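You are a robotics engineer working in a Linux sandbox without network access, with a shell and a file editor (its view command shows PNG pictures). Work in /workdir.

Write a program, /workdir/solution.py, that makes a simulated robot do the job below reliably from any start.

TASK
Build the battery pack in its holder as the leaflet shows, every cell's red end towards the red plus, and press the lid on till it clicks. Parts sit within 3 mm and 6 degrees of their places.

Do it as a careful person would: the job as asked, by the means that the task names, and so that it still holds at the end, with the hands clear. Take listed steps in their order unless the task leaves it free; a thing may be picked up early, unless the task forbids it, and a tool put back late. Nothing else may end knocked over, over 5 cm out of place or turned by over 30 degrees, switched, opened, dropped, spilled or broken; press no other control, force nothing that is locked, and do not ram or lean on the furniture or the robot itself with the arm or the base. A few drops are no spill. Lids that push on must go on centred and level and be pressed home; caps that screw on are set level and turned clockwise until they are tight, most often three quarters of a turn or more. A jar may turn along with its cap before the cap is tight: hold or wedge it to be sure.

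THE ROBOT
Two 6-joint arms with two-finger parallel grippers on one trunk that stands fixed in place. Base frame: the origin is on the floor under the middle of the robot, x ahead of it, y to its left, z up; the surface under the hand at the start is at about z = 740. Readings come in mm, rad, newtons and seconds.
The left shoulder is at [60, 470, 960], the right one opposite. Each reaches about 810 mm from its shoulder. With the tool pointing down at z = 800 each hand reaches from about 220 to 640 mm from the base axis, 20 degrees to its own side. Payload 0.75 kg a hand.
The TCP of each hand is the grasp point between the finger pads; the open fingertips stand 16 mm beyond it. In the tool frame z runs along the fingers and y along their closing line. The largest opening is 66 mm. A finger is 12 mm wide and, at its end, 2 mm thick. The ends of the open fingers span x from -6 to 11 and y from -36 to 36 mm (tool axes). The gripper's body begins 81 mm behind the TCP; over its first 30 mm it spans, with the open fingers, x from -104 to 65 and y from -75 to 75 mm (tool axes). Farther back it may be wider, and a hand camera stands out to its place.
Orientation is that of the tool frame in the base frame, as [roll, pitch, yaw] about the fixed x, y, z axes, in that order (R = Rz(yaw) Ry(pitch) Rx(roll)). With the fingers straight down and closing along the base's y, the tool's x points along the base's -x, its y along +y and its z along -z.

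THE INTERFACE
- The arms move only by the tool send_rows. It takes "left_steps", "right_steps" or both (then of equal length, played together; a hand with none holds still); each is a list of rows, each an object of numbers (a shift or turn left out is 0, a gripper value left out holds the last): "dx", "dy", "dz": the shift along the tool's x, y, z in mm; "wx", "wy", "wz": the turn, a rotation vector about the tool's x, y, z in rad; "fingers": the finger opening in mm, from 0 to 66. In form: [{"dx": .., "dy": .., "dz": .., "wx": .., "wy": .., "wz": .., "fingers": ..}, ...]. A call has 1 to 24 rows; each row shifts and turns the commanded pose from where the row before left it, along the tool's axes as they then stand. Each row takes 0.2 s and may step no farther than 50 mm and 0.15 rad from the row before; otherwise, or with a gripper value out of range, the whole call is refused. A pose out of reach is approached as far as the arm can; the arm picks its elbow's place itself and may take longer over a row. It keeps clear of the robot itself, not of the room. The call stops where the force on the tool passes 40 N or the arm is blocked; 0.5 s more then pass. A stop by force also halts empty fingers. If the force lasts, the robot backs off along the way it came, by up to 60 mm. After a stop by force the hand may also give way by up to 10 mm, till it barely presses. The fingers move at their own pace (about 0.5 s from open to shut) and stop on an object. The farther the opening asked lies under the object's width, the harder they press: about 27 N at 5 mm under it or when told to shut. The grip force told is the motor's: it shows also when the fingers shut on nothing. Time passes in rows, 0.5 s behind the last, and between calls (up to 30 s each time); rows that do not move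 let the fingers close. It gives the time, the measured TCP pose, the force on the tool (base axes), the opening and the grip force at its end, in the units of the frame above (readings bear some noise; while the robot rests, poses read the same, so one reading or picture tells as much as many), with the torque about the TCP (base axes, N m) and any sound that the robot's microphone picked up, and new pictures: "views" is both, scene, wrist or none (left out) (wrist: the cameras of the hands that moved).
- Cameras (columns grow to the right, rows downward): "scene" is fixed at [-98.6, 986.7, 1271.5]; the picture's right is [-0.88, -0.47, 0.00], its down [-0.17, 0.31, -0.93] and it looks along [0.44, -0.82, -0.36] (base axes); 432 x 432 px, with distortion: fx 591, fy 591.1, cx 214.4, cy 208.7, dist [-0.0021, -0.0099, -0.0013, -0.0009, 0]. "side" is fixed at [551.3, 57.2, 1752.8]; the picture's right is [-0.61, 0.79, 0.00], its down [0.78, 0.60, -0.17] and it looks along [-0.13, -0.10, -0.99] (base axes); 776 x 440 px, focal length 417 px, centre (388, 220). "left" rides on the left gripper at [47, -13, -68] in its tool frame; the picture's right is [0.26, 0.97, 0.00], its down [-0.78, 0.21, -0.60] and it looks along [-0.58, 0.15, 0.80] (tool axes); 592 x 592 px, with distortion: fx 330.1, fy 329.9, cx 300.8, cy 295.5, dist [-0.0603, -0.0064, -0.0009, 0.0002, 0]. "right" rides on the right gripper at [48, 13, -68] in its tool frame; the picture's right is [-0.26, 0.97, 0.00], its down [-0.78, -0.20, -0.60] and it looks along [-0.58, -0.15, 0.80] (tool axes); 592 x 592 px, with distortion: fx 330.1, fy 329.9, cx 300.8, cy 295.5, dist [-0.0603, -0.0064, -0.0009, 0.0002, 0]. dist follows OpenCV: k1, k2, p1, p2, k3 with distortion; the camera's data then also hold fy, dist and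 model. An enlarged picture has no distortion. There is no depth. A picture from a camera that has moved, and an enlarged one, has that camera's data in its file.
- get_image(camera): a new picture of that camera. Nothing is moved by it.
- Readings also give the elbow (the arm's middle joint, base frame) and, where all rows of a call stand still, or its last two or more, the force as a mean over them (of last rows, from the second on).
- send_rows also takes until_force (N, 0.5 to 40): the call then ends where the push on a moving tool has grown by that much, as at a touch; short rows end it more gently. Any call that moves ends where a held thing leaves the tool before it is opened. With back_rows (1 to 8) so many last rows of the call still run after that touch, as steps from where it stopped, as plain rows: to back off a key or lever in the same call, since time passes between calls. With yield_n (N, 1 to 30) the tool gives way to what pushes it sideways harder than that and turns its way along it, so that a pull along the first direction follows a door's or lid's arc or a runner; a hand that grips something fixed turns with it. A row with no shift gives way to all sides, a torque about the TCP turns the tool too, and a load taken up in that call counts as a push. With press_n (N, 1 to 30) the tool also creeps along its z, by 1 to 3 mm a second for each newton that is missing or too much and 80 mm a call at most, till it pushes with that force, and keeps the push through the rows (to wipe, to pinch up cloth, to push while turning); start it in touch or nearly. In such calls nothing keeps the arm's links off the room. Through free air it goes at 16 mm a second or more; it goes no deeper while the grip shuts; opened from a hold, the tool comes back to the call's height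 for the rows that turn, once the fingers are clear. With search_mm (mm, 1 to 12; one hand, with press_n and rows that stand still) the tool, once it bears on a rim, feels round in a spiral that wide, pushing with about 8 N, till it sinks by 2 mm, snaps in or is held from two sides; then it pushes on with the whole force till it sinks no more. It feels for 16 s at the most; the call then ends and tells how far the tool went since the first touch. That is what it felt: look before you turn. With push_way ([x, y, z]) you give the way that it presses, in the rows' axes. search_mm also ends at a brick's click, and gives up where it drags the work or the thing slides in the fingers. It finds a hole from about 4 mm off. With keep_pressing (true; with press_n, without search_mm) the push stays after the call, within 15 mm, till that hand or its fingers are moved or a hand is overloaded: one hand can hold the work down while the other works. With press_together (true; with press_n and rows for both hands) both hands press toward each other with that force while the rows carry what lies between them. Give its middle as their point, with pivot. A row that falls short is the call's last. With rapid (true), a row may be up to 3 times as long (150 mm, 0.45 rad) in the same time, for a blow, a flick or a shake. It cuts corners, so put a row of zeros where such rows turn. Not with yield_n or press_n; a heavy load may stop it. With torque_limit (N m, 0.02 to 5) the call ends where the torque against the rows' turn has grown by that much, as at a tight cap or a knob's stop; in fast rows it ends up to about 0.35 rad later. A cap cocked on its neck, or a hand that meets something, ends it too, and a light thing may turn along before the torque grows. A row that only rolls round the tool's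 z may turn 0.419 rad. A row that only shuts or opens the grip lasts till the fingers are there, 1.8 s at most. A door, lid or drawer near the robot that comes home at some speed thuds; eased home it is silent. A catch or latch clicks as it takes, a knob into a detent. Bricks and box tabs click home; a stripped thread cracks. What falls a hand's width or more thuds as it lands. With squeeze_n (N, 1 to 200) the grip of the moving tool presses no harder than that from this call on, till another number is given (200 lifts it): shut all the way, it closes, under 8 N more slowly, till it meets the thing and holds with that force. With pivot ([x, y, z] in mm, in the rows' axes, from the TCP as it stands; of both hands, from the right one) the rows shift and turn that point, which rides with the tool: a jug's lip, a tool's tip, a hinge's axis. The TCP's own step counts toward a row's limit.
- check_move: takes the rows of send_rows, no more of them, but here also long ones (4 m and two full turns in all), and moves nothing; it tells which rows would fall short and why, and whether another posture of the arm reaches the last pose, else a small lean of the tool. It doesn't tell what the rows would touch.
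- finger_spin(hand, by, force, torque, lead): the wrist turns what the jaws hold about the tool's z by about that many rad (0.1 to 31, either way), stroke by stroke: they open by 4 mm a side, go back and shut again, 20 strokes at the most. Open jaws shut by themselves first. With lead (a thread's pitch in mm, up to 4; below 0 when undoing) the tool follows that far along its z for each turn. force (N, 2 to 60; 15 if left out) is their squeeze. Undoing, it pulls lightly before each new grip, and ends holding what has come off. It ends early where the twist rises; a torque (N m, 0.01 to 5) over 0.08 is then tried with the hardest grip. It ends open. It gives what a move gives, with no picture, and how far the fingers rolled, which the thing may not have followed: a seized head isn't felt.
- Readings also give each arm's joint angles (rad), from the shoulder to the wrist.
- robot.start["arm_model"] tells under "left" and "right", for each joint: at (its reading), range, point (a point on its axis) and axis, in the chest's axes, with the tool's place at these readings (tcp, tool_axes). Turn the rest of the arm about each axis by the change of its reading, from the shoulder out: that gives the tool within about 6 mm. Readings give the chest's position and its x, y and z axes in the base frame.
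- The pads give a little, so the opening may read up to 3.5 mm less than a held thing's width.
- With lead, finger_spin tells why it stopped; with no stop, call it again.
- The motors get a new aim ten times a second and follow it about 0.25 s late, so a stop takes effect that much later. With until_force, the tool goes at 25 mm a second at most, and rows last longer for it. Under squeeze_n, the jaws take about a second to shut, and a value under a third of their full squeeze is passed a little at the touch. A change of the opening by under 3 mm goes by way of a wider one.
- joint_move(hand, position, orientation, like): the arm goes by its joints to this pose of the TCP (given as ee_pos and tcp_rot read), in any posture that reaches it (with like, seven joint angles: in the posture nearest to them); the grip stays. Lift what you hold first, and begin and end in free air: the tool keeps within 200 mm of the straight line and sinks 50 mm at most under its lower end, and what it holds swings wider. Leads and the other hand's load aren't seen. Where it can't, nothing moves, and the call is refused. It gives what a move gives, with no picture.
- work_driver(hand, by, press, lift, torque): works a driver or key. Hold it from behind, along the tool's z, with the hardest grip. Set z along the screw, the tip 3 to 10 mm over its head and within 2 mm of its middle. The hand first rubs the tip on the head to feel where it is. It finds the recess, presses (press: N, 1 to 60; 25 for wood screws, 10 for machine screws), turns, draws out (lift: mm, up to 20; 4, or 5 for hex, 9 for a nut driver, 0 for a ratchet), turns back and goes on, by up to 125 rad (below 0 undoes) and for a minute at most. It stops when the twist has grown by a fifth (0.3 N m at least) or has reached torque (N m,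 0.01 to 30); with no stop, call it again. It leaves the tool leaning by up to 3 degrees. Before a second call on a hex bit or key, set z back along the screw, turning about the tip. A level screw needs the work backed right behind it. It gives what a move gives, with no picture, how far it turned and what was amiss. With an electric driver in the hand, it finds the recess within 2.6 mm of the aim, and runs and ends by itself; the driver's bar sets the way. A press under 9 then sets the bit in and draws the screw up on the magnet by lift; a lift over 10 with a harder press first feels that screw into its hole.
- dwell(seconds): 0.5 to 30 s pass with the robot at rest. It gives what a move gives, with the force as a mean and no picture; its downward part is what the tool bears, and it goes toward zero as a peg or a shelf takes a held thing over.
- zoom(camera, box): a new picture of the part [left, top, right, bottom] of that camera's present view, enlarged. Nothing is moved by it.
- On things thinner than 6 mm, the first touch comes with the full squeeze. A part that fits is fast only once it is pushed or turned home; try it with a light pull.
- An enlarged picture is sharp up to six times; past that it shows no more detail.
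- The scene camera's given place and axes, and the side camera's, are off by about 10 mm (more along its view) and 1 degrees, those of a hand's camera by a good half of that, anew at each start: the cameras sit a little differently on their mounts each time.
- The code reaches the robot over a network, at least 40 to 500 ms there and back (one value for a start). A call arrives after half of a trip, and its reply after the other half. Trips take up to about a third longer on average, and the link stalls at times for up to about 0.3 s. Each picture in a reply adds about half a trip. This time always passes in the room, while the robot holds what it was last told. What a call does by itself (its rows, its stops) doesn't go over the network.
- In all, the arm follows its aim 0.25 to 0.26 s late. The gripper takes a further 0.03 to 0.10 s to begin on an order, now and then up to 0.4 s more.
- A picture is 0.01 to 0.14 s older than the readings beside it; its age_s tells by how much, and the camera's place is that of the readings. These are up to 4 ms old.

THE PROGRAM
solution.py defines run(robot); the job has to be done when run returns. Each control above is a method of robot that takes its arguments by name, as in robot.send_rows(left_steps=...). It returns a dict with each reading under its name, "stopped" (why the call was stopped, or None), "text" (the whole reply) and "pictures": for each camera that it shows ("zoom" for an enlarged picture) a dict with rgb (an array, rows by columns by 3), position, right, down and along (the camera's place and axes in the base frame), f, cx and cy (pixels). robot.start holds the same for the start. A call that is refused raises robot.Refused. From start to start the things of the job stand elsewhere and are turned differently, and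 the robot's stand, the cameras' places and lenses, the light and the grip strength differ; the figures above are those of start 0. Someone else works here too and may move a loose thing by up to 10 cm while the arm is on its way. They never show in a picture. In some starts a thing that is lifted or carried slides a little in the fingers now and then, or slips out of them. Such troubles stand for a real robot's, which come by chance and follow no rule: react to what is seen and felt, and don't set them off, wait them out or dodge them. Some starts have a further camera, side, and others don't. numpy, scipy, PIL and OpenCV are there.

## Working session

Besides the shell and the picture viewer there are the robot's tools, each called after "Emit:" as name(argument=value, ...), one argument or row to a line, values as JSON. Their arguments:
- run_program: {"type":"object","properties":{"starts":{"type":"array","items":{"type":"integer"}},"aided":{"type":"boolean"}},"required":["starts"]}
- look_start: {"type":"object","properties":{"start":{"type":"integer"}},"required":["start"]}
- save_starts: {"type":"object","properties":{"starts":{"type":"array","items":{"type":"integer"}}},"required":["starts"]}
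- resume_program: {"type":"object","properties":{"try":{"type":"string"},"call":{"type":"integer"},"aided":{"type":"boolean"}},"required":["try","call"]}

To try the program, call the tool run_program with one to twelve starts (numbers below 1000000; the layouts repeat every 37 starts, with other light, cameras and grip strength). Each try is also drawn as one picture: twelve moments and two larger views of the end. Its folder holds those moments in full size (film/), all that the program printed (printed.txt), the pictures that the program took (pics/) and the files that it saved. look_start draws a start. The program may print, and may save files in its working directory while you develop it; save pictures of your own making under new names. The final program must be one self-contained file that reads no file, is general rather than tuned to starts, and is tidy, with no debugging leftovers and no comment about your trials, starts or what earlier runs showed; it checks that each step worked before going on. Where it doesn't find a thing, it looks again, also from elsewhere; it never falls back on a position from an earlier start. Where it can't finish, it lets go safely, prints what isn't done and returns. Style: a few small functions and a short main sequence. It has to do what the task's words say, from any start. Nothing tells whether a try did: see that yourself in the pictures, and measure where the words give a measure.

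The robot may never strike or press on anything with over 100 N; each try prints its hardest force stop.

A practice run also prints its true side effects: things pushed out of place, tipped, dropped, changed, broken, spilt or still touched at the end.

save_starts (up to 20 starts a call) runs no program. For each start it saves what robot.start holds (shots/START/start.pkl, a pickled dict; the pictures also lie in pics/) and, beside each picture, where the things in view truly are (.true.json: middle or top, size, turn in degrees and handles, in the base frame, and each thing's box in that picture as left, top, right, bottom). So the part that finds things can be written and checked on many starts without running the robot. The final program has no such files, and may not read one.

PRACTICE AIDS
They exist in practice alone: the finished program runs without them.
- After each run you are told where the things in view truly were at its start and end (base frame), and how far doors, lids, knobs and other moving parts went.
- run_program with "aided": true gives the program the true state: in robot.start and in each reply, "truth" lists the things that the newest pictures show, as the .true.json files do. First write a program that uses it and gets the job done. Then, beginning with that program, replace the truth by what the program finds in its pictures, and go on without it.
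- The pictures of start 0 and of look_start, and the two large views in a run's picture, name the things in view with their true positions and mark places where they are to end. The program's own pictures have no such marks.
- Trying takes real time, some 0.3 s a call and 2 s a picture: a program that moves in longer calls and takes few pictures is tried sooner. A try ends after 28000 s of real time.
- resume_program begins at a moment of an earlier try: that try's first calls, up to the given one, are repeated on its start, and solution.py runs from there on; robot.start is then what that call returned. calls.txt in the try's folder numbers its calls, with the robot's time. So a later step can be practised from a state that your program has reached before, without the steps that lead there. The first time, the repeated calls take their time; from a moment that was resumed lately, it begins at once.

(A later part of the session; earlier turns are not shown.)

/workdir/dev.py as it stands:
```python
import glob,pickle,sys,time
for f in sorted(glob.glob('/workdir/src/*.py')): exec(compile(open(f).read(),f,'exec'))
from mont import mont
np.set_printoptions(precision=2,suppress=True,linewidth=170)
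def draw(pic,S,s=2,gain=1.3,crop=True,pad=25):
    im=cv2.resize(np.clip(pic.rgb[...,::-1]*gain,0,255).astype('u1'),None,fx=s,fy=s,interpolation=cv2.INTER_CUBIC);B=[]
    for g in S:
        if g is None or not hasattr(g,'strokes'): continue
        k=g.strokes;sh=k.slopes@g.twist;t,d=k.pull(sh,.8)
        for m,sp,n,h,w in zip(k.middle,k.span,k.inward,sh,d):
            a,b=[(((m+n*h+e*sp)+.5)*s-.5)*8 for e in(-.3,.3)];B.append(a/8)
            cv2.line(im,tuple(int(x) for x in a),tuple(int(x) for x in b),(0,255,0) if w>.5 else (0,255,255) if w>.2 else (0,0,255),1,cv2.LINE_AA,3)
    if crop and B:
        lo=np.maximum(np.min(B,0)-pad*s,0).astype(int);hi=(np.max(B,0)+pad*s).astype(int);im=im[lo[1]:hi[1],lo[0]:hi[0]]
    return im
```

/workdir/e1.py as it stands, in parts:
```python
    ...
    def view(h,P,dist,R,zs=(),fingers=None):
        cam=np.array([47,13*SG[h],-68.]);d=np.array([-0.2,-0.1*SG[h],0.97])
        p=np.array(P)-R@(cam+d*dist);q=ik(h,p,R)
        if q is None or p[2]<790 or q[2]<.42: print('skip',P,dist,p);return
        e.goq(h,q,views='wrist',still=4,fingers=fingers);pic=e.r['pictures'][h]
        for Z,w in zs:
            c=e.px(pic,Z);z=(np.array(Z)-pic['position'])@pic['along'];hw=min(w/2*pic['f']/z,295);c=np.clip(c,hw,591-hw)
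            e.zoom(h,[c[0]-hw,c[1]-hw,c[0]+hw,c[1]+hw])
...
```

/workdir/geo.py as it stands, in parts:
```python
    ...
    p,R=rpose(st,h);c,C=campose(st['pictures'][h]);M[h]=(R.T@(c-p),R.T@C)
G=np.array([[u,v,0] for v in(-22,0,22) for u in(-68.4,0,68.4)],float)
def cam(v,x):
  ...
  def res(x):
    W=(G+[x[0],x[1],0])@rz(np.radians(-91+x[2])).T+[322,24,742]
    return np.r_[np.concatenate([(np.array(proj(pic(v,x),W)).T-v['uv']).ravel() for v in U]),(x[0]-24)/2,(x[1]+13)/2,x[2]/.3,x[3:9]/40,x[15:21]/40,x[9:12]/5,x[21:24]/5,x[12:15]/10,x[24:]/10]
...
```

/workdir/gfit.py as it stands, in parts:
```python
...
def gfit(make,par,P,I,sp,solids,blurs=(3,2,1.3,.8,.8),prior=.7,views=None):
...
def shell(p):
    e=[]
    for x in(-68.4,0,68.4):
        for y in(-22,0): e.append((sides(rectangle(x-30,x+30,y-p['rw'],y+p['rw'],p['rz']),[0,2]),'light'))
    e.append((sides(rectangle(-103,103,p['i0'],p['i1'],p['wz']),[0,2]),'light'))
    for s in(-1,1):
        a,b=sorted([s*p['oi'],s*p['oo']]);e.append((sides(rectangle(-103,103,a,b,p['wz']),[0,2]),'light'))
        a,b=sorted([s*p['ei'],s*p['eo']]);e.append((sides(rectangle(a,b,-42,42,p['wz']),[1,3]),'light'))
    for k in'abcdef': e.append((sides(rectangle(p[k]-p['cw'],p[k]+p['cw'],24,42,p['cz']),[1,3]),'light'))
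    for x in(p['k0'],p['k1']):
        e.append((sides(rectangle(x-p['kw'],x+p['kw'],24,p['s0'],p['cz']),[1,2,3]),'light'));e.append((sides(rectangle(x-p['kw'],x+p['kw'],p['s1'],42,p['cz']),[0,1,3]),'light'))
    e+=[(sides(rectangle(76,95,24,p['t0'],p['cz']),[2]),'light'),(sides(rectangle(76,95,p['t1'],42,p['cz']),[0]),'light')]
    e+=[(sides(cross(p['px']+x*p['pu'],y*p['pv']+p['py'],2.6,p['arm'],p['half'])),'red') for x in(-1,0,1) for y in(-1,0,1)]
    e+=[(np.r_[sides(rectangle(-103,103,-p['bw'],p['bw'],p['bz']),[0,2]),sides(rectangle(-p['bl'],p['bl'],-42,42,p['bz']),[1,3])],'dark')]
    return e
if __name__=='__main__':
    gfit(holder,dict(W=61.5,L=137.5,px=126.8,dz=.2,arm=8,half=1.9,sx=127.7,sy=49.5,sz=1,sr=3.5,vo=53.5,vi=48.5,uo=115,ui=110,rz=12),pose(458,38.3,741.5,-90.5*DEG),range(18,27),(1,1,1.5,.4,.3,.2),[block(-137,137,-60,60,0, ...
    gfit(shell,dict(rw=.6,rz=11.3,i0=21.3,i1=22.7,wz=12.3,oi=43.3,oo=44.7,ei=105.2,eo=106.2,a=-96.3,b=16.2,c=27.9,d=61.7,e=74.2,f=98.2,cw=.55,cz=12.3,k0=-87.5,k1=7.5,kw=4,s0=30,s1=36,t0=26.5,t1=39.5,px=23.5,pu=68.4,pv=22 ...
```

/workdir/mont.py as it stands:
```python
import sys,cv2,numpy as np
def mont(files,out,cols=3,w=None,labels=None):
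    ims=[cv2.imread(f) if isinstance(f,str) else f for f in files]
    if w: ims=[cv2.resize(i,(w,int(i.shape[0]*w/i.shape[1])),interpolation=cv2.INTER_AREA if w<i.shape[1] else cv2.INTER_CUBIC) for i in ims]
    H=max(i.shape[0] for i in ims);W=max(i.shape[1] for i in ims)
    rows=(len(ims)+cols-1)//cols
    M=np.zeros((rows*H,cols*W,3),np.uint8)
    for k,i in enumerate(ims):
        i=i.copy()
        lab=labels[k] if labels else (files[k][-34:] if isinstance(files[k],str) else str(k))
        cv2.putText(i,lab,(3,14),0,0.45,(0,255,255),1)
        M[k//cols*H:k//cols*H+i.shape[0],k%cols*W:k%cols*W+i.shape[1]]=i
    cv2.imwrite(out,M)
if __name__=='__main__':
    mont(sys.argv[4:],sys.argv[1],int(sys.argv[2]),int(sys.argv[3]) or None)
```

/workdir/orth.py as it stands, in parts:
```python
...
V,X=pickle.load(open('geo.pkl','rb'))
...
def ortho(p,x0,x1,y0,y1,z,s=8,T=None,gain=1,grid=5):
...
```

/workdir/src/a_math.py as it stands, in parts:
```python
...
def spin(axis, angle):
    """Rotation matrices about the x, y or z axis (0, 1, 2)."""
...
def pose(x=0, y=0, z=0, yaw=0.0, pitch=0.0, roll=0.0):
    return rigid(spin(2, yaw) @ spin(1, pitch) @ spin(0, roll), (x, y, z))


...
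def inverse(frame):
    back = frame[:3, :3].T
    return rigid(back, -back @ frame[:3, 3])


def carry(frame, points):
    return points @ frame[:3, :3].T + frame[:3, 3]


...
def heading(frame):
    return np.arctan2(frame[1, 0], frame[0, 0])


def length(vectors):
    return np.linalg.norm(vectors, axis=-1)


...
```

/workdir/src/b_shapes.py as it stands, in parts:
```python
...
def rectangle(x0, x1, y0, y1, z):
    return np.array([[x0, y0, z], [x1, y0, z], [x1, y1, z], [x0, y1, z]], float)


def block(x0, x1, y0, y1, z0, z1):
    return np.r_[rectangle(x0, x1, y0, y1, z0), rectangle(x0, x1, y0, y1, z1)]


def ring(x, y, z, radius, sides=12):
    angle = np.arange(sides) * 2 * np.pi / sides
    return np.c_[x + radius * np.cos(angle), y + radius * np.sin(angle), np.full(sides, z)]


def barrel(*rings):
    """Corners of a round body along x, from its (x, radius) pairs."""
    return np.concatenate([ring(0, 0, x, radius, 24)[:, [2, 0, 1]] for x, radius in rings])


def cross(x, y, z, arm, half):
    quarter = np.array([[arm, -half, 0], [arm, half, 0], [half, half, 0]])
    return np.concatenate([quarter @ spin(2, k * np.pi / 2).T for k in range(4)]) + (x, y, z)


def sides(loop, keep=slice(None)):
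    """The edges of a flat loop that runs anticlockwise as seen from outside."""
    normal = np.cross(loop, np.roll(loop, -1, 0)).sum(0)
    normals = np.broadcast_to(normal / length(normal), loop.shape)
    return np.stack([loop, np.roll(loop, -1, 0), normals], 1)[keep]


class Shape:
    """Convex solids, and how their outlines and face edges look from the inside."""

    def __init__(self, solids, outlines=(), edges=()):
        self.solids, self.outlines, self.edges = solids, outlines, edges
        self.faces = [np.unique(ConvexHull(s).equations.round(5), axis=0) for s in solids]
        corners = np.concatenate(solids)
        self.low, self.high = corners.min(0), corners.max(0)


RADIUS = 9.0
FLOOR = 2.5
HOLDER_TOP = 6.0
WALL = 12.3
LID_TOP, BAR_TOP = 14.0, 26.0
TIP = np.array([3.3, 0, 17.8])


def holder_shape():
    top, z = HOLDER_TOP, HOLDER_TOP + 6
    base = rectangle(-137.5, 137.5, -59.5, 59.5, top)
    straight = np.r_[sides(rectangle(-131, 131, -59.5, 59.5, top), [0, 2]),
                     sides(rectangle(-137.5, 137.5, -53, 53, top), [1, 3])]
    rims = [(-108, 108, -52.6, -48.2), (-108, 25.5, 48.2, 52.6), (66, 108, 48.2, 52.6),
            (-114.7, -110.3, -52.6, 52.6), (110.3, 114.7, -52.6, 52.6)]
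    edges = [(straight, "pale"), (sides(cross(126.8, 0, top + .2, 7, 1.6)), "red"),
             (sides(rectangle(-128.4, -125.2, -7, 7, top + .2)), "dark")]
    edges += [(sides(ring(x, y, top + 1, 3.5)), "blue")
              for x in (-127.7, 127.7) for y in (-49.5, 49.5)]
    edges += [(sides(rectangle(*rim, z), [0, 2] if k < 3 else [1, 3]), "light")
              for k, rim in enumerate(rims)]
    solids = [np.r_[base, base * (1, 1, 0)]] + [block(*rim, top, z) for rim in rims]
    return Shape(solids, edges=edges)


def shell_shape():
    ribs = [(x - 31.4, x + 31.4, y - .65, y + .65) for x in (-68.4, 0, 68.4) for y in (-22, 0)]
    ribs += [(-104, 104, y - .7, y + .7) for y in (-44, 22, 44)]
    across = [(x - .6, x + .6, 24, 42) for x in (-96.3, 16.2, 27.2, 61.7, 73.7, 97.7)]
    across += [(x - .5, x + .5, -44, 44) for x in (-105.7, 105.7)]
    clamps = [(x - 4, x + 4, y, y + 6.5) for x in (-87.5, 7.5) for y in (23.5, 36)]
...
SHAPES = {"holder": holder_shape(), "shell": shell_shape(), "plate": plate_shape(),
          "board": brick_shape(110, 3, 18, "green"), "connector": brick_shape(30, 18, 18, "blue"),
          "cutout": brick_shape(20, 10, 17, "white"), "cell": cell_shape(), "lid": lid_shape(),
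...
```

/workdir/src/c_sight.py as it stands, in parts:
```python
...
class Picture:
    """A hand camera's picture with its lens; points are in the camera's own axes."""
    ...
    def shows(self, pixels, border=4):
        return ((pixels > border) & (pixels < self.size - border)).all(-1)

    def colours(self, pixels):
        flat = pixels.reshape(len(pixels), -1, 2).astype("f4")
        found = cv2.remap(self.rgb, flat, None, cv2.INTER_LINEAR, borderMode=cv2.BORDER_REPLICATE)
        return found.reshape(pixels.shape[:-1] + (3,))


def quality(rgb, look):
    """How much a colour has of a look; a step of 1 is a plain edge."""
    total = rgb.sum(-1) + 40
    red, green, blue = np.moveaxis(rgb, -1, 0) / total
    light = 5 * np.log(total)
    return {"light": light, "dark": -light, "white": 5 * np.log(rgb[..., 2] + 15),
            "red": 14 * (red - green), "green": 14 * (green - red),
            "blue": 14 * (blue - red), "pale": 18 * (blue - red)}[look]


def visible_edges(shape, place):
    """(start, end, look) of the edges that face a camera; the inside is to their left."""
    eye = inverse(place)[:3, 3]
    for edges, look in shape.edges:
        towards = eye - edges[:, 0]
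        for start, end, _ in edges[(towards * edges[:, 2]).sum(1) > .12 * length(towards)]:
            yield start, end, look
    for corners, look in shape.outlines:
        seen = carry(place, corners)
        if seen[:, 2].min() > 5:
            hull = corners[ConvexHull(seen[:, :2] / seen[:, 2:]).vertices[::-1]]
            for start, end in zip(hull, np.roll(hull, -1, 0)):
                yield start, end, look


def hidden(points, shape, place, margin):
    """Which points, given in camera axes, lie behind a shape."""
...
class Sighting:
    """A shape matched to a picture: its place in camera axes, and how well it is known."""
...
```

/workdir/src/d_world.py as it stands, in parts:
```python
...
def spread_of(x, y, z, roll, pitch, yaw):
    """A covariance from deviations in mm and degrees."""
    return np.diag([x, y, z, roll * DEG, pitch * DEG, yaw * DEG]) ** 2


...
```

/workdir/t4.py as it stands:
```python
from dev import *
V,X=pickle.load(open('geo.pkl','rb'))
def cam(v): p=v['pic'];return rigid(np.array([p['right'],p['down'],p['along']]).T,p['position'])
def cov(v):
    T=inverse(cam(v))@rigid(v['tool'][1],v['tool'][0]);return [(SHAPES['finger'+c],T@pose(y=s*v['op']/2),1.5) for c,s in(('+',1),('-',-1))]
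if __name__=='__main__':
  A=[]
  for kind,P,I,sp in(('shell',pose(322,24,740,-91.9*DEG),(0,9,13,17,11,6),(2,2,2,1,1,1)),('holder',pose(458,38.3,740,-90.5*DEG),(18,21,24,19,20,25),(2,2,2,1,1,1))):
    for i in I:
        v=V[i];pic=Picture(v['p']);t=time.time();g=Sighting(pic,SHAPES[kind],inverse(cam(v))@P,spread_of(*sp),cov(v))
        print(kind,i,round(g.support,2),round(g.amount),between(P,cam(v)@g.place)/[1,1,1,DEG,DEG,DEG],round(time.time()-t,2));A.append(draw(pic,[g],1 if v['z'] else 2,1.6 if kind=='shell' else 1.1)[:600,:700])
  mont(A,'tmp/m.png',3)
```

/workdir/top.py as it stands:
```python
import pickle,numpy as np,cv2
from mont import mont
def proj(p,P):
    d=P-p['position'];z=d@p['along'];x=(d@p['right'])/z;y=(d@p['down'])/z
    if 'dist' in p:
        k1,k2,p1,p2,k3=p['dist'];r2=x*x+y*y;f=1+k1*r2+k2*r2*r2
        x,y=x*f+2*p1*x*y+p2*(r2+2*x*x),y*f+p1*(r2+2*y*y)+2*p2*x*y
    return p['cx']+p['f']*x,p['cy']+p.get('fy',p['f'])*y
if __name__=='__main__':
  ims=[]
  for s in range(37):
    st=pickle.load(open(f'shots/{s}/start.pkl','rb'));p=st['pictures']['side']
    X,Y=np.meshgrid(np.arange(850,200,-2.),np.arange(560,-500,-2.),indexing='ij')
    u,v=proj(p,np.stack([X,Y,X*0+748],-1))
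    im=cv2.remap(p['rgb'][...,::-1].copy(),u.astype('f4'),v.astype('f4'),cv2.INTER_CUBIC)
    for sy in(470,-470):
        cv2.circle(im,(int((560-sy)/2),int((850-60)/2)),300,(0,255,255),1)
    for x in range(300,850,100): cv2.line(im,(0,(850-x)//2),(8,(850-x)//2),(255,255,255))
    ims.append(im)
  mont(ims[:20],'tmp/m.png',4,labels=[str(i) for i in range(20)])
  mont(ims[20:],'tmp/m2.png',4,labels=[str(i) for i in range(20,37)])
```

```bash
cd /workdir; sed -i 's/for v in(-22,0,22) for u in(-68.4,0,68.4)/for v in(-22.28,0,22.28) for u in(-69.3,0,69.3)/; s/\[322,24,742\]/[322,24,742.6]/' geo.py; sed -i '/mont(\[v/d' geo.py; python3 geo.py; python3 t3.py
python3 - <<'E'
import re
s=open('gfit.py').read()
i=s.index("if __name__")
s=s[:i].replace('(-68.4,0,68.4)','(-69.3,0,69.3)').replace('for y in(-22,0)','for y in(-22.28,0)')+'''if __name__=='__main__':
    gfit(holder,dict(W=62,L=139,px=127.5,dz=.5,arm=8,half=2,sx=128.5,sy=49.8,sz=1.5,sr=3.5,vo=53.2,vi=47.7,uo=115.5,ui=110,rz=12),pose(458,38.3,740,-90.5*DEG),range(18,27),(2,2,2,.4,.3,.3),[block(-137,137,-60,60,0,5.5)],(4,3,3,2,2,1.3,.8,.8,.8))
    gfit(shell,dict(rw=.6,rz=11.5,i0=21.5,i1=23.2,wz=12.5,oi=43.7,oo=45,ei=106.3,eo=107.3,a=-97.6,b=17.2,c=29,d=63.3,e=76.2,f=100.5,cw=.6,cz=10.5,k0=-88.5,k1=7.9,kw=4,s0=30.7,s1=36.2,t0=26.8,t1=40,px=24.1,pu=69.3,pv=22.28,py=-11.14,arm=4.1,half=1.1,bw=45.7,bl=107.8,bz=0),pose(322,24,740,-91.9*DEG),[*range(18),*range(73,78)],(.5,.5,.5,.2,.2,.1),[block(-106,106,-44,44,0,2)]+[block(-104,104,y-1,y+1,0,11) for y in(-44,22,44)]+[block(x-.7,x+.7,-43,43,0,11) for x in(-106.5,106.5)],(2,1.5,1.3,1,.8,.8,.8,.8))
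'''
open('gfit.py','w').write(s)
E
python3 gfit.py; python3 t2.py | tail -11
```

```text
[0, 4, 8, 9, 13, 17, 18, 73, 74, 75]
[ 24.34 -10.39  -0.84  10.7    1.08 -10.63  -5.49 -25.65  13.5    8.99  -2.17  -8.35   4.58  -0.31  -0.86  19.63   7.54  -3.46 -64.02 -32.86  14.29  -7.85   5.66   5.24
  -1.51  -6.32  -0.56] 0.22772177825745446
[16.413, -1.598, -0.357, 8.698, 0.2, -0.076, 0.099, 1.752, 0.439, 8.291, -0.117, 0.001] 376 0.12936657117719225
[15.172, -1.741, -0.347, 10.497, 0.195, -0.054, 0.092, 1.78, 0.448, 8.17, 0.307, 0.009] 345 0.17982301112623222
W=62.58(0.16) L=140.31(0.36) px=128.25(0.35) dz=0.88(0.19) arm=8.10(0.11) half=2.11(0.06) sx=129.32(0.36) sy=50.00(0.15) sz=1.77(0.21) sr=3.56(0.07) vo=53.51(0.14) vi=47.89(0.12) uo=116.22(0.31) ui=110.59(0.29) rz=12.14(0.11)
support [0.78 0.25 0.49 0.71 0.72 0.66 0.76 0.72 0.78] mean shift [0.37 1.1  1.11 0.15 0.03 0.07]
rw=0.59(0.01) rz=11.69(0.07) i0=21.53(0.03) i1=23.16(0.03) wz=12.47(0.07) oi=43.66(0.03) oo=44.90(0.03) ei=106.63(0.56) eo=106.74(0.46) a=-97.52(0.09) b=17.24(0.07) c=29.10(0.07) d=63.45(0.07) e=76.28(0.08) f=100.63(0.09) cw=0.61(0.02) cz=10.57(0.09) k0=-88.78(0.09) k1=8.14(0.08) kw=4.14(0.05) s0=31.00(0.09) s1=35.87(0.11) t0=26.82(0.09) t1=39.90(0.09) px=24.16(0.04) pu=69.34(0.05) pv=22.31(0.03) py=-11.11(0.03) arm=4.11(0.02) half=1.10(0.02) bw=45.77(0.06) bl=107.80(1.57) bz=-0.33(0.21)
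support [0.73 0.81 0.79 0.78 0.74 0.83 0.84 0.83 0.65 0.7  0.81 0.83 0.8  0.68 0.81 0.8  0.75 0.7  0.72 0.78 0.77 0.72 0.73] mean shift [ 0.12  0.79  0.19 -0.03  0.03  0.01]
[620.88 255.25 758.44] -91.96224064707921
c1 [-109.72   47.08   20.02]
c2 [110.16  46.26  19.74]
c3 [110.72 -46.26  16.69]
c4 [-111.16  -47.08   17.32]
c3b [109.02 -48.8    3.52]
b1 [-70.27   2.43  34.18]
b2 [67.33  2.8  32.49]
b3 [67.72 -6.51 30.77]
b4 [-70.52  -6.39  28.41]
b3b [68.92 -9.32 25.86]
```

```bash
cd /workdir; cat > t6.py <<'E'
from gfit import *
def lid(p):
    L,W,H=p['L'],p['W'],p['H'];b=block(-L,L,-W,W,0,H)
    e=[(sides(b[4:]),'dark')]
    for f in([0,1,5,4],[1,2,6,5],[2,3,7,6],[3,0,4,7]): e.append((sides(b[f],[0]),'dark'))
    return e+[(sides(rectangle(-p['bl'],p['bl'],p['b0'],p['b1'],p['bz'])),'light')]
gfit(lid,dict(L=110.4,W=46.8,H=15,bl=69,b0=-5,b1=5,bz=27),pose(621.5,255,743,-92*DEG),range(51,57),(2,2,3,.6,.6,.4),[block(-109,109,-46,46,0,14)],(4,3,3,2,2,1.3,.8,.8,.8),prior=1.5)
A=[]
T=pose(621.5,255,743,-92*DEG)
from orth import ortho
for i in(52,54,56): A.append(ortho(V[i]['pic'],-120,120,-60,60,15,4,T,gain=2.5,grid=10))
for i in(80,83,86): A.append(ortho(V[i]['pic'],-45,45,-20,20,0,10,pose(428,-174,755,83*DEG),gain=1,grid=5))
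mont(A,'tmp/m.png',2)
E
python3 t6.py
```

```text
L=110.62(0.51) W=48.67(0.24) H=16.16(0.25) bl=69.77(0.38) b0=-5.25(0.20) b1=8.47(0.21) bz=24.13(0.33)
support [0.94 0.92 0.78 0.78 0.77 0.79] mean shift [-0.15 -0.89 -0.74 -0.02 -0.07 -0.38]
```

View /workdir/tmp/m.png

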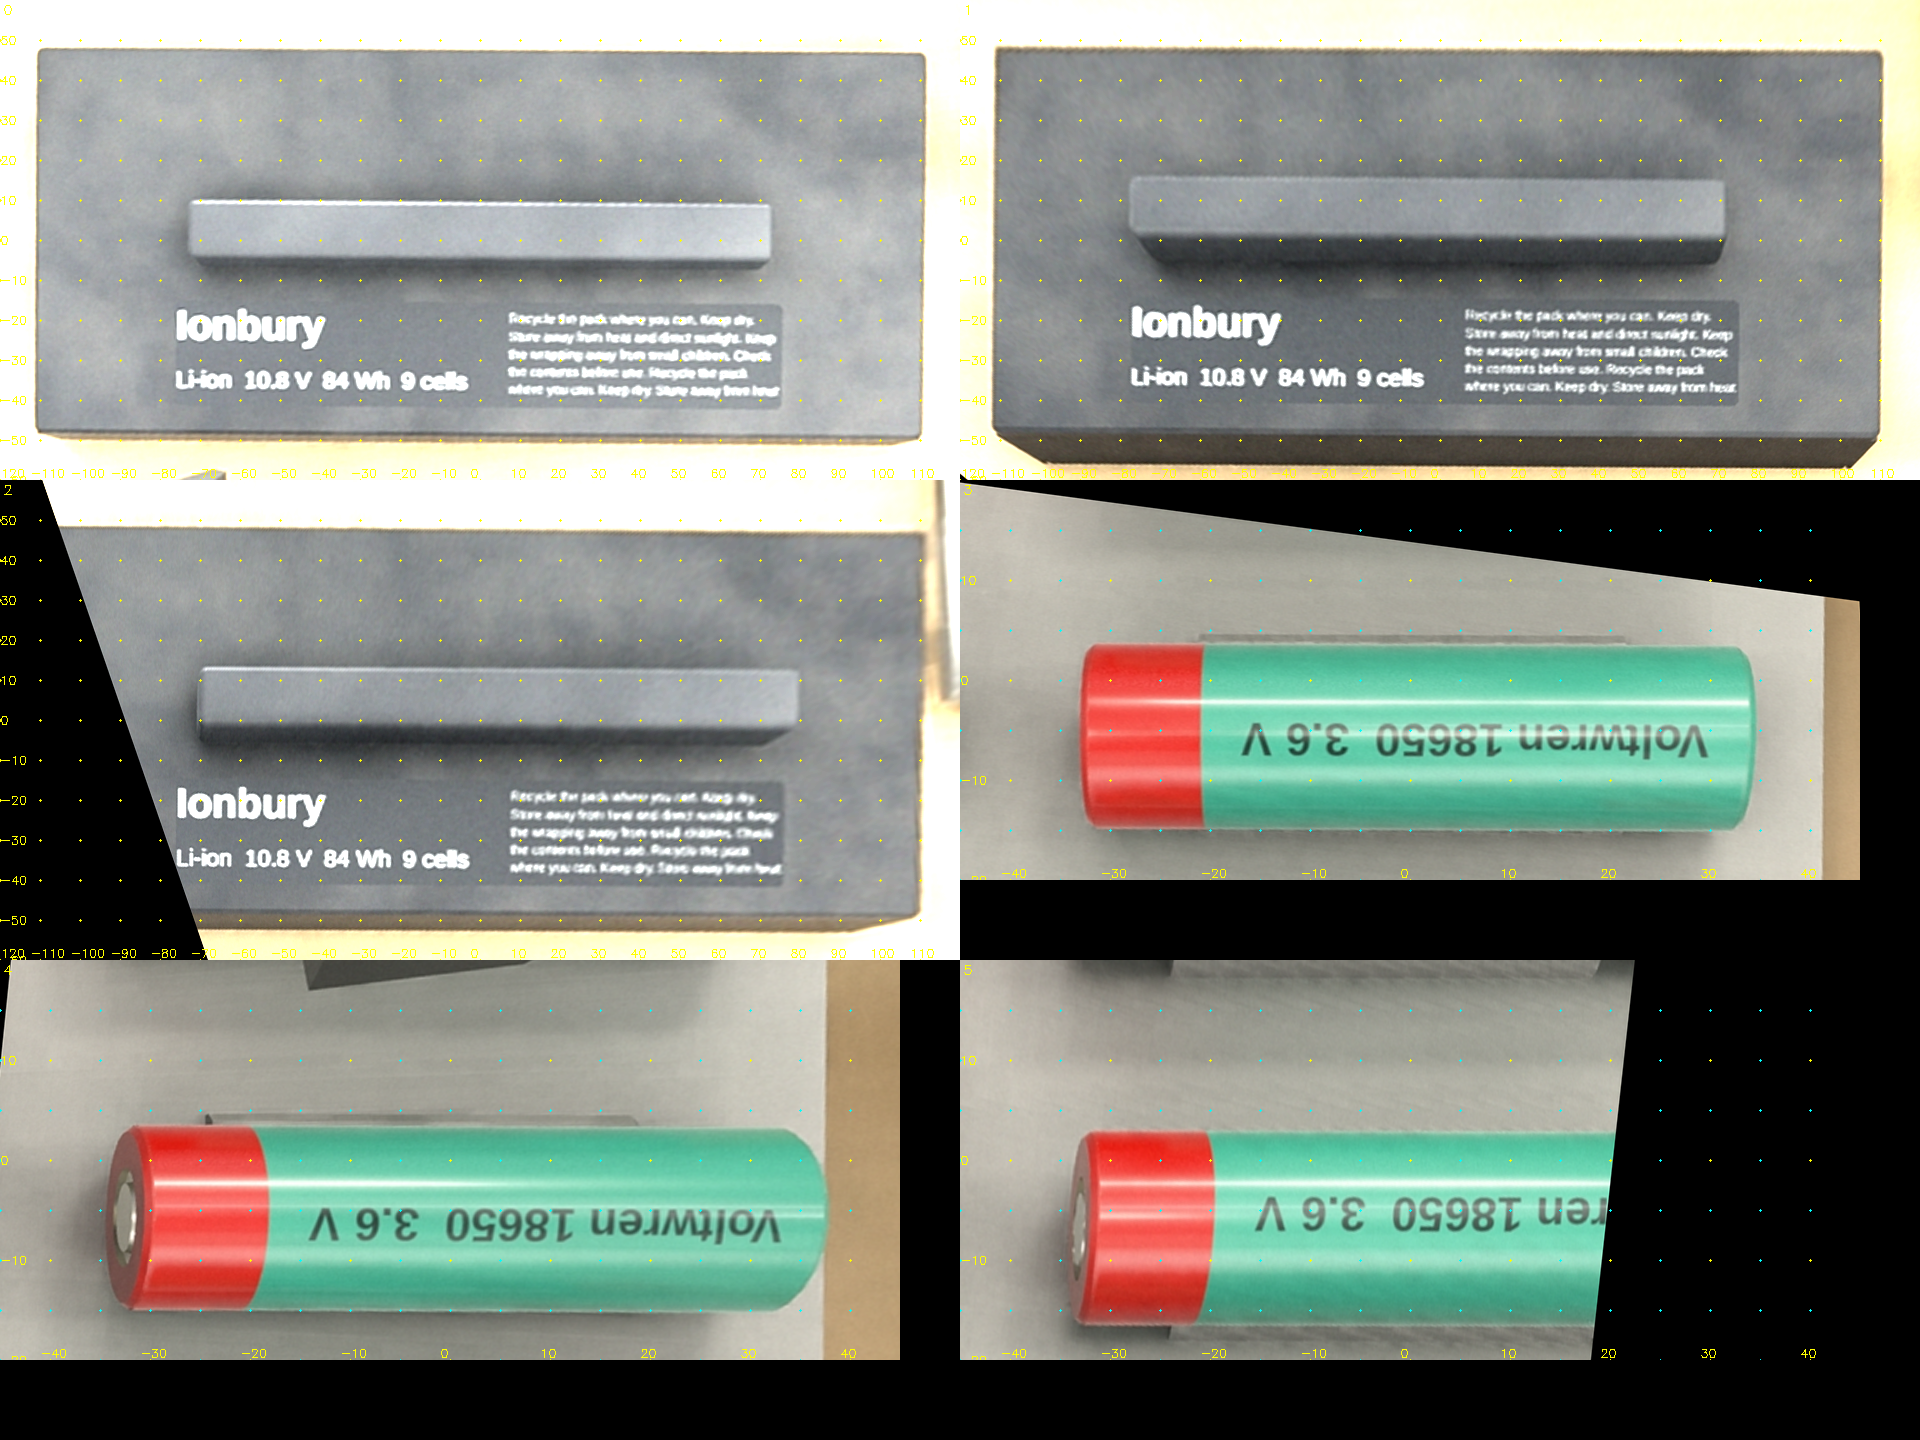

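```bash
cd /workdir
python3 - <<'E'
s=open('src/b_shapes.py').read()
i=s.index('class Shape')
s=s[:i]+'''class Shape:
    """Convex solids, with the look that their outlines and edges have on the inside.

    A patch (length, width, height, look) is what stands out from above, and
    marks (points, look) tell one end from the other.
    """

    def __init__(self, solids, outlines=(), edges=(), patch=None, marks=None):
        self.solids, self.outlines, self.edges = solids, outlines, edges
        self.patch, self.marks = patch, marks
        self.faces = [np.unique(ConvexHull(s).equations.round(5), axis=0) for s in solids]
        corners = np.concatenate(solids)
        self.low, self.high = corners.min(0), corners.max(0)


PITCH, LANE, RADIUS = 69.3, 22.28, 9.1
BASE, FLOOR, RIB, WALL = 6.0, 2.5, 11.6, 12.5
LID_TOP, BAR_TOP = 15.5, 24.5
TIP = np.array([3.3, 0, 16])
ALONG, ACROSS = [0, 2], [1, 3]


def holder_shape():
    rims = [(-108, 108, -53.5, -47.9), (-108, 25.5, 47.9, 53.5), (67, 108, 47.9, 53.5),
            (-116.2, -110.6, -48, 48), (110.6, 116.2, -48, 48)]
    edges = [(sides(rectangle(-132, 132, -62.6, 62.6, BASE), ALONG), "pale"),
             (sides(rectangle(-140.3, 140.3, -54, 54, BASE), ACROSS), "pale"),
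             (sides(cross(128.25, 0, BASE + .6, 8.1, 2.1)), "red"),
             (sides(rectangle(-130.35, -126.15, -8.1, 8.1, BASE + .6)), "dark")]
    edges += [(sides(ring(x, y, BASE + 1.6, 3.55)), "blue") for x in (-129.3, 129.3) for y in (-50, 50)]
    edges += [(sides(rectangle(*rim, BASE + 6.1), ALONG if k < 3 else ACROSS), "light")
              for k, rim in enumerate(rims)]
    solids = [block(-140.3, 140.3, -62.6, 62.6, 0, BASE)] + [block(*rim, BASE, BASE + 6.1) for rim in rims]
    return Shape(solids, [], edges, (280, 125, BASE, "beige"), (ring(128.25, 0, BASE, 1), "red"))


def shell_shape():
    ribs = [(x - 31.7, x + 31.7, y - .6, y + .6, RIB) for x in (-PITCH, 0, PITCH) for y in (-LANE, 0)]
    walls = [(-105, 105, *y, WALL) for y in ((-44.9, -43.7), (21.5, 23.15), (43.7, 44.9))]
    ends = [(x - .4, x + .4, -44, 44, WALL) for x in (-106.8, 106.8)]
    stops = [(x - .6, x + .6, 24, 43, 10.5) for x in (-97.5, 17.2, 29.1, 63.45, 76.3, 100.6)]
    clamps = [(x - 4.1, x + 4.1, *y, 10.5) for x in (-88.7, 8.2) for y in ((24, 31), (35.9, 43))]
    cheeks = [(78, 99, *y, 10.5) for y in ((24, 26.8), (39.9, 43))]
    pluses = [(24.15 + x, y, FLOOR + .1) for x in (-PITCH, 0, PITCH) for y in LANE * np.arange(-1.5, 1)]
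    edges = [(sides(rectangle(*top), keep), "light")
             for tops, keep in ((ribs + walls, ALONG), (stops + clamps, ACROSS),
                                (clamps[::2] + cheeks[:1], [2]), (clamps[1::2] + cheeks[1:], [0]))
             for top in tops]
    edges += [(sides(cross(*plus, 4.1, 1.1)), "red") for plus in pluses]
    solids = [block(-107.4, 107.4, -45.5, 45.5, 0, FLOOR), block(26.5, 65, 45.5, 52.5, 0, 5)]
    for x0, x1, y0, y1, z in ribs + walls + ends + stops + clamps + cheeks:
        solids.append(np.r_[rectangle(x0, x1, y0, y1, z),
                            block(x0 - .7, x1 + .7, y0 - .7, y1 + .7, FLOOR, z - 1.5)])
    outline = np.r_[block(-107.6, 107.6, -45.7, 45.7, 0, WALL - 2), rectangle(-107.1, 107.1, -44.9, 44.9, WALL)]
    return Shape(solids, [(outline, "dark")], edges, (215, 91, 8, "dark"), (np.array(pluses), "red"))


def plate_shape():
    edges = [(sides(rectangle(-28, 28, -1, 1, 9), ALONG), "light"),
             (sides(rectangle(28, 31, -1.5, 1.5, 9), [0, 1, 2]), "light"),
             (sides(rectangle(-31, -28, -1.5, 1.5, 9), [0, 2, 3]), "light")]
    return Shape([block(-31, 31, -1, 1, -9, 9)], [], edges, (62, 2, 9, "light"))


def brick_shape(long, wide, high, look):
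    body = block(-long / 2, long / 2, -wide / 2, wide / 2, -high / 2, high / 2)
    return Shape([body], [], [(sides(body[4:]), look)], (long, wide, high / 2, look))


def cell_shape():
    green = barrel((-32.5, RADIUS - .7), (-31.7, RADIUS), (20.6, RADIUS))
    red = barrel((20.6, RADIUS), (31.7, RADIUS), (32.5, RADIUS - .7))
    cap = np.array([[x, y, 8] for x in (24, 26, 28) for y in (-4, 0, 4)])
    return Shape([barrel((-32.4, RADIUS - .1), (32.4, RADIUS - .1))], [(green, "green"), (red, "red")],
                 [], (65, 18, 0, "vivid"), (cap, "red"))


def lid_shape():
    body, bar = block(-110.6, 110.6, -48.3, 48.3, 0, LID_TOP), block(-70, 70, -7, 7, LID_TOP, BAR_TOP)
    label = np.array([[x, y, LID_TOP] for x in range(-75, 75, 2) for y in range(-38, -17, 3)])
    return Shape([body, bar], [(body, "dark")], [(sides(bar[4:]), "light")],
                 (222, 98, 9, "dark"), (label, "light"))


def finger_section(side, rise):
    """The corners of a finger so far above its tip, with the hand shut."""
    return np.array([[x, side * y, TIP[2] - rise] for x in (-1.7 - .35 * rise, 8.5 + .2 * rise)
                     for y in (.096 * rise, 1.77 + .443 * rise)])


def finger_shape(side):
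    wedge = np.r_[finger_section(side, 0), finger_section(side, 55)]
    root = np.r_[wedge[4:], [[x, side * y, z] for x, z in ((-26, -80), (34, -80), (34, -52)) for y in (5, 40)]]
    return Shape([wedge, root], [(wedge, "dark")])


SHAPES = {"holder": holder_shape(), "shell": shell_shape(), "plate": plate_shape(),
          "board": brick_shape(110, 3, 18, "green"), "connector": brick_shape(30, 18, 18, "blue"),
          "cutout": brick_shape(20, 10, 17, "white"), "cell": cell_shape(), "lid": lid_shape(),
          "finger+": finger_shape(1), "finger-": finger_shape(-1)}

'''
open('src/b_shapes.py','w').write(s)
s=open('src/c_sight.py').read()
i,j=s.index('def quality'),s.index('def visible_edges')
s=s[:i]+'''def quality(rgb, look):
    """How much a colour has of a look; a step of 1 is a plain edge."""
    total = rgb.sum(-1) + 40
    red, green, blue = np.moveaxis(rgb, -1, 0) / total
    if look in ("light", "dark"):
        return np.log(total) * (5 if look == "light" else -5)
    if look == "beige":
        return 14 * (blue - red) - 5 * np.log(.8 * np.median(total) / total).clip(0)
    if look == "vivid":
        return 14 * np.maximum(green - red, red - green - .25).clip(-.03, .15)
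    if look == "white":
        return 5 * np.log(rgb[..., 2] + 15)
    return 15 * {"red": red - green, "green": green - red, "blue": blue - red, "pale": blue - red}[look]


'''+s[j:]
s+='''
def right_way_round(picture, shape, place):
    """From -1 to 1: whether a shape's marks show where they should, not at the other end."""
    points, look = shape.marks
    here, there = (picture.pixels(carry(place, points * flip)) for flip in ((1, 1, 1), (-1, -1, 1)))
    both = picture.shows(here) & picture.shows(there)
    if not both.any():
        return 0.0
    ours, theirs = (quality(picture.colours(p[None, both]), look).mean() for p in (here, there))
    return np.tanh(2 * (ours - theirs))


def plan_view(picture, camera, centre, reach, grain, covers):
    """A level square around a point as seen from above, and where it is really in view."""
    steps = np.arange(-int(reach / grain), int(reach / grain) + 1) * grain
    x, y = np.meshgrid(steps, steps)
    points = carry(inverse(camera), np.stack([x, y, 0 * x], -1) + centre)
    pixels = picture.pixels(points)
    coarse = points[::4, ::4]
    covered = np.zeros(coarse.shape[:2], bool)
    for shape, place, margin in covers:
        covered |= hidden(coarse.reshape(-1, 3), shape, place, margin).reshape(covered.shape)
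    free = cv2.resize((~covered).astype("u1"), x.shape, interpolation=cv2.INTER_NEAREST) > 0
    return picture.colours(pixels), free & picture.shows(pixels) & (points[..., 2] > 30)


def patches(picture, camera, patch, centre, reach, covers, count):
    """Level poses, the best first, where a rectangle of this look stands out near a point."""
    long, wide, height, look = patch
    grain = max(1, wide / 30)
    rgb, free = plan_view(picture, camera, np.add(centre, (0, 0, height)), reach + long / 2, grain, covers)
    if free.sum() < 2 * long * wide / grain ** 2:
        return []
    values = np.zeros(free.shape, "f4")
    values[free] = quality(rgb[free], look)
    values[free] -= np.median(values[free])
    third, width, strip = (2 * int(v / grain / 2) + 1 for v in (long / 3, wide, max(3, wide / 4)))
    aside, beyond = (width + strip) // 2 + 1, (3 * third + strip) // 2 + 2
    middle, hits = (len(free) - 1) / 2, []
    for yaw in np.linspace(0, np.pi, int(np.pi * long / max(4.5, wide / 2)), endpoint=False):
        turn = cv2.getRotationMatrix2D((middle, middle), yaw / DEG, 1)
        turned = cv2.warpAffine(values, turn, free.shape)
        inside, flank, end = (cv2.blur(turned, size) for size in ((third, width), (third, strip), (strip, width)))
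        flanks = np.roll(flank, aside, 0), np.roll(flank, -aside, 0)
        inside -= .25 * (flanks[0] + flanks[1]) + .5 * np.maximum(*flanks)
        score = np.minimum(inside, np.minimum(np.roll(inside, third, 1), np.roll(inside, -third, 1)))
        end -= .5 * (np.roll(flank, aside, 0) + np.roll(flank, -aside, 0))
        score += .3 * inside - .3 * np.maximum(np.roll(end, beyond, 1), np.roll(end, -beyond, 1)).clip(0)
        for _ in range(count):
            _, best, _, (column, row) = cv2.minMaxLoc(score)
            cv2.rectangle(score, (column - 2 * third, row - aside), (column + 2 * third, row + aside), -9, -1)
            shift = spin(2, yaw) @ ((column - middle) * grain, (row - middle) * grain, 0)
            if best > .3 and length(shift) < reach:
                hits.append((best, pose(*(centre + shift), yaw)))
    kept = []
    for _, hit in sorted(hits, key=lambda hit: -hit[0]):
        apart = [abs(carry(inverse(other), hit[:3, 3])[:2]) / (long, max(wide, 12)) for other in kept]
        if len(kept) < count and all(gap.max() > .6 for gap in apart):
            kept.append(hit)
    return kept

'''
open('src/c_sight.py','w').write(s)
E
cat > t7.py <<'E'
from t4 import *
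A=[]
for kind,z,I,n in(('holder',740,(18,21,0,24),2),('shell',740,(0,9,13,74),2),('lid',740,(51,53),2),('plate',755,(27,31,35),6),('board',755,(27,31,35),2),('connector',749,(27,39,0),3),('cutout',748.5,(45,9,0,17),3),('cell',755,(78,81,84),9)):
  for i in I:
    v=V[i];pic=Picture(v['p']);C=cam(v);t=time.time();sh=SHAPES[kind]
    c=C[:3,3]+C[:3,2]*(z-C[2,3])/C[2,2]*.7;c[2]=z
    H=patches(pic,C,sh.patch,c,250,cov(v),n);t1=time.time()-t;out=[];G=[]
    for h in H:
        b=None
        for f in((0,np.pi) if sh.marks else (0,)):
            s=2+sh.patch[0]/50
            g=Sighting(pic,sh,inverse(C)@h@pose(yaw=f),spread_of(s,s,2,.7,.7,3 if sh.patch[0]>50 else 8),cov(v));g.w=right_way_round(pic,sh,g.place) if sh.marks else 0
            if b is None or g.support+.3*g.w>b.support+.3*b.w:b=g
        P=C@b.place;out.append(f'({P[0,3]:.0f},{P[1,3]:.0f},{P[2,3]:.0f},{heading(P)/DEG:.0f}) {b.support:.2f}/{b.amount:.0f}/{b.w:.1f}');G.append(b)
    print(kind,i,f'{t1:.1f} {time.time()-t:.1f}s',*out)
E
python3 t7.py
```

```text
holder 18 0.0 0.3s (460,37,742,-91) 0.75/228/1.0 (476,-190,739,172) 0.24/81/0.0
holder 21 0.0 0.3s (729,96,740,-156) 0.11/84/0.9 (459,38,742,-90) 0.68/240/1.0
holder 0 0.0 0.2s (462,103,740,-93) 0.35/101/0.2 (408,-203,740,-38) 0.05/58/0.0
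holder 24 0.0 0.2s (506,-258,740,167) 0.18/89/1.0 (459,37,742,-90) 0.73/151/0.0
shell 0 0.0 0.5s (323,24,739,-92) 0.70/401/1.0 (366,244,741,22) 0.14/115/1.0
shell 9 0.0 0.7s (120,-1,738,-90) 0.23/253/0.1 (323,24,740,-92) 0.67/418/1.0
shell 13 0.0 0.6s (131,-36,739,-106) 0.06/146/0.1 (322,-1,740,-92) 0.43/329/0.3
shell 74 0.0 0.5s (323,24,740,-92) 0.77/440/1.0
lid 51 0.0 0.2s (621,255,743,-92) 0.92/109/0.8 (353,298,747,-89) 0.38/81/0.9
lid 53 0.0 0.2s (618,252,747,-92) 0.78/124/0.5 (771,259,738,90) 0.28/56/0.6
plate 27 0.4 0.5s (330,349,756,1) 0.99/21/0.0 (330,309,755,1) 1.00/21/0.0 (332,229,756,1) 0.99/21/0.0 (323,268,755,1) 0.80/21/0.0 (581,294,755,88) 0.66/12/0.0 (386,273,755,91) 0.50/19/0.0
plate 31 0.4 0.5s (331,309,755,1) 0.99/18/0.0 (332,229,756,1) 0.99/21/0.0 (330,349,755,1) 0.99/16/0.0 (331,269,755,1) 0.98/20/0.0 (386,299,755,91) 0.48/19/0.0 (389,402,755,-0) 0.49/14/0.0
plate 35 0.5 0.5s (330,349,755,1) 0.98/17/0.0 (331,269,755,1) 0.99/19/0.0 (332,229,755,1) 1.00/18/0.0 (331,309,755,1) 0.99/19/0.0 (360,410,756,179) 0.47/19/0.0 (300,410,755,179) 0.47/15/0.0
board 27 0.8 0.8s (386,289,755,91) 0.67/32/0.0 (329,349,755,1) 0.24/33/0.0
board 31 0.8 0.8s (386,290,756,91) 0.90/33/0.0 (333,310,755,1) 0.26/31/0.0
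board 35 0.7 0.8s (386,290,755,91) 0.95/37/0.0 (333,229,755,1) 0.25/30/0.0
connector 27 0.2 0.2s (433,320,751,-6) 0.93/11/0.0 (561,422,748,17) 0.25/4/0.0 (301,422,749,16) 0.13/8/0.0
connector 39 0.1 0.2s (434,320,751,-7) 0.97/17/0.0 (514,534,749,54) 0.00/3/0.0 (594,420,749,16) 0.10/5/0.0
connector 0 0.1 0.2s (430,-189,748,122) 0.40/6/0.0 (392,-178,749,84) 0.45/10/0.0 (395,-155,749,85) 0.53/11/0.0
cutout 45 0.2 0.2s (286,179,750,147) 0.94/11/0.0 (394,123,748,90) 0.72/7/0.0 (394,145,748,90) 0.68/7/0.0
cutout 9 0.2 0.2s (287,178,749,147) 0.92/8/0.0 (229,201,748,90) 0.50/4/0.0 (412,-128,748,-6) 0.57/6/0.0
cutout 0 0.2 0.2s (286,178,749,147) 0.91/8/0.0 (372,-166,748,84) 0.41/7/0.0 (374,-149,748,86) 0.43/7/0.0
cutout 17 0.2 0.2s (374,-145,748,86) 0.42/6/0.0 (371,-176,749,95) 0.45/6/0.0 (373,-160,749,95) 0.37/6/0.0
cell 78 0.3 0.7s (498,-267,755,-97) 0.78/23/1.0 (461,-263,754,-98) 0.82/26/1.0 (423,-258,754,-97) 0.81/27/1.0 (546,-189,754,-97) 0.76/19/1.0 (434,-175,755,-97) 0.85/29/1.0 (471,-179,755,83) 0.92/27/1.0 (509,-184,755,82) 0.88/21/1.0 (386,-357,755,178) 0.52/15/1.0 (406,-376,755,-92) 0.21/12/0.0
cell 81 0.3 0.7s (499,-257,757,83) 0.61/27/1.0 (472,-180,755,83) 0.80/27/1.0 (509,-185,755,82) 0.75/26/1.0 (434,-175,755,-97) 0.85/27/1.0 (462,-252,756,82) 0.63/26/1.0 (547,-190,755,-97) 0.79/20/1.0 (425,-247,755,83) 0.62/24/0.0 (386,-253,755,83) 0.89/21/0.0 (483,-273,756,-16) 0.17/35/1.0
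cell 84 0.3 0.8s (462,-264,755,-97) 0.88/29/1.0 (424,-259,755,-97) 0.89/28/1.0 (500,-268,754,-98) 0.84/30/1.0 (397,-171,755,-97) 0.85/23/0.0 (472,-190,756,83) 0.65/20/0.0 (435,-176,755,-97) 0.85/23/0.0 (509,-197,754,83) 0.57/20/0.0 (546,-201,755,82) 0.41/19/0.0 (388,-242,755,83) 0.47/24/0.7
```

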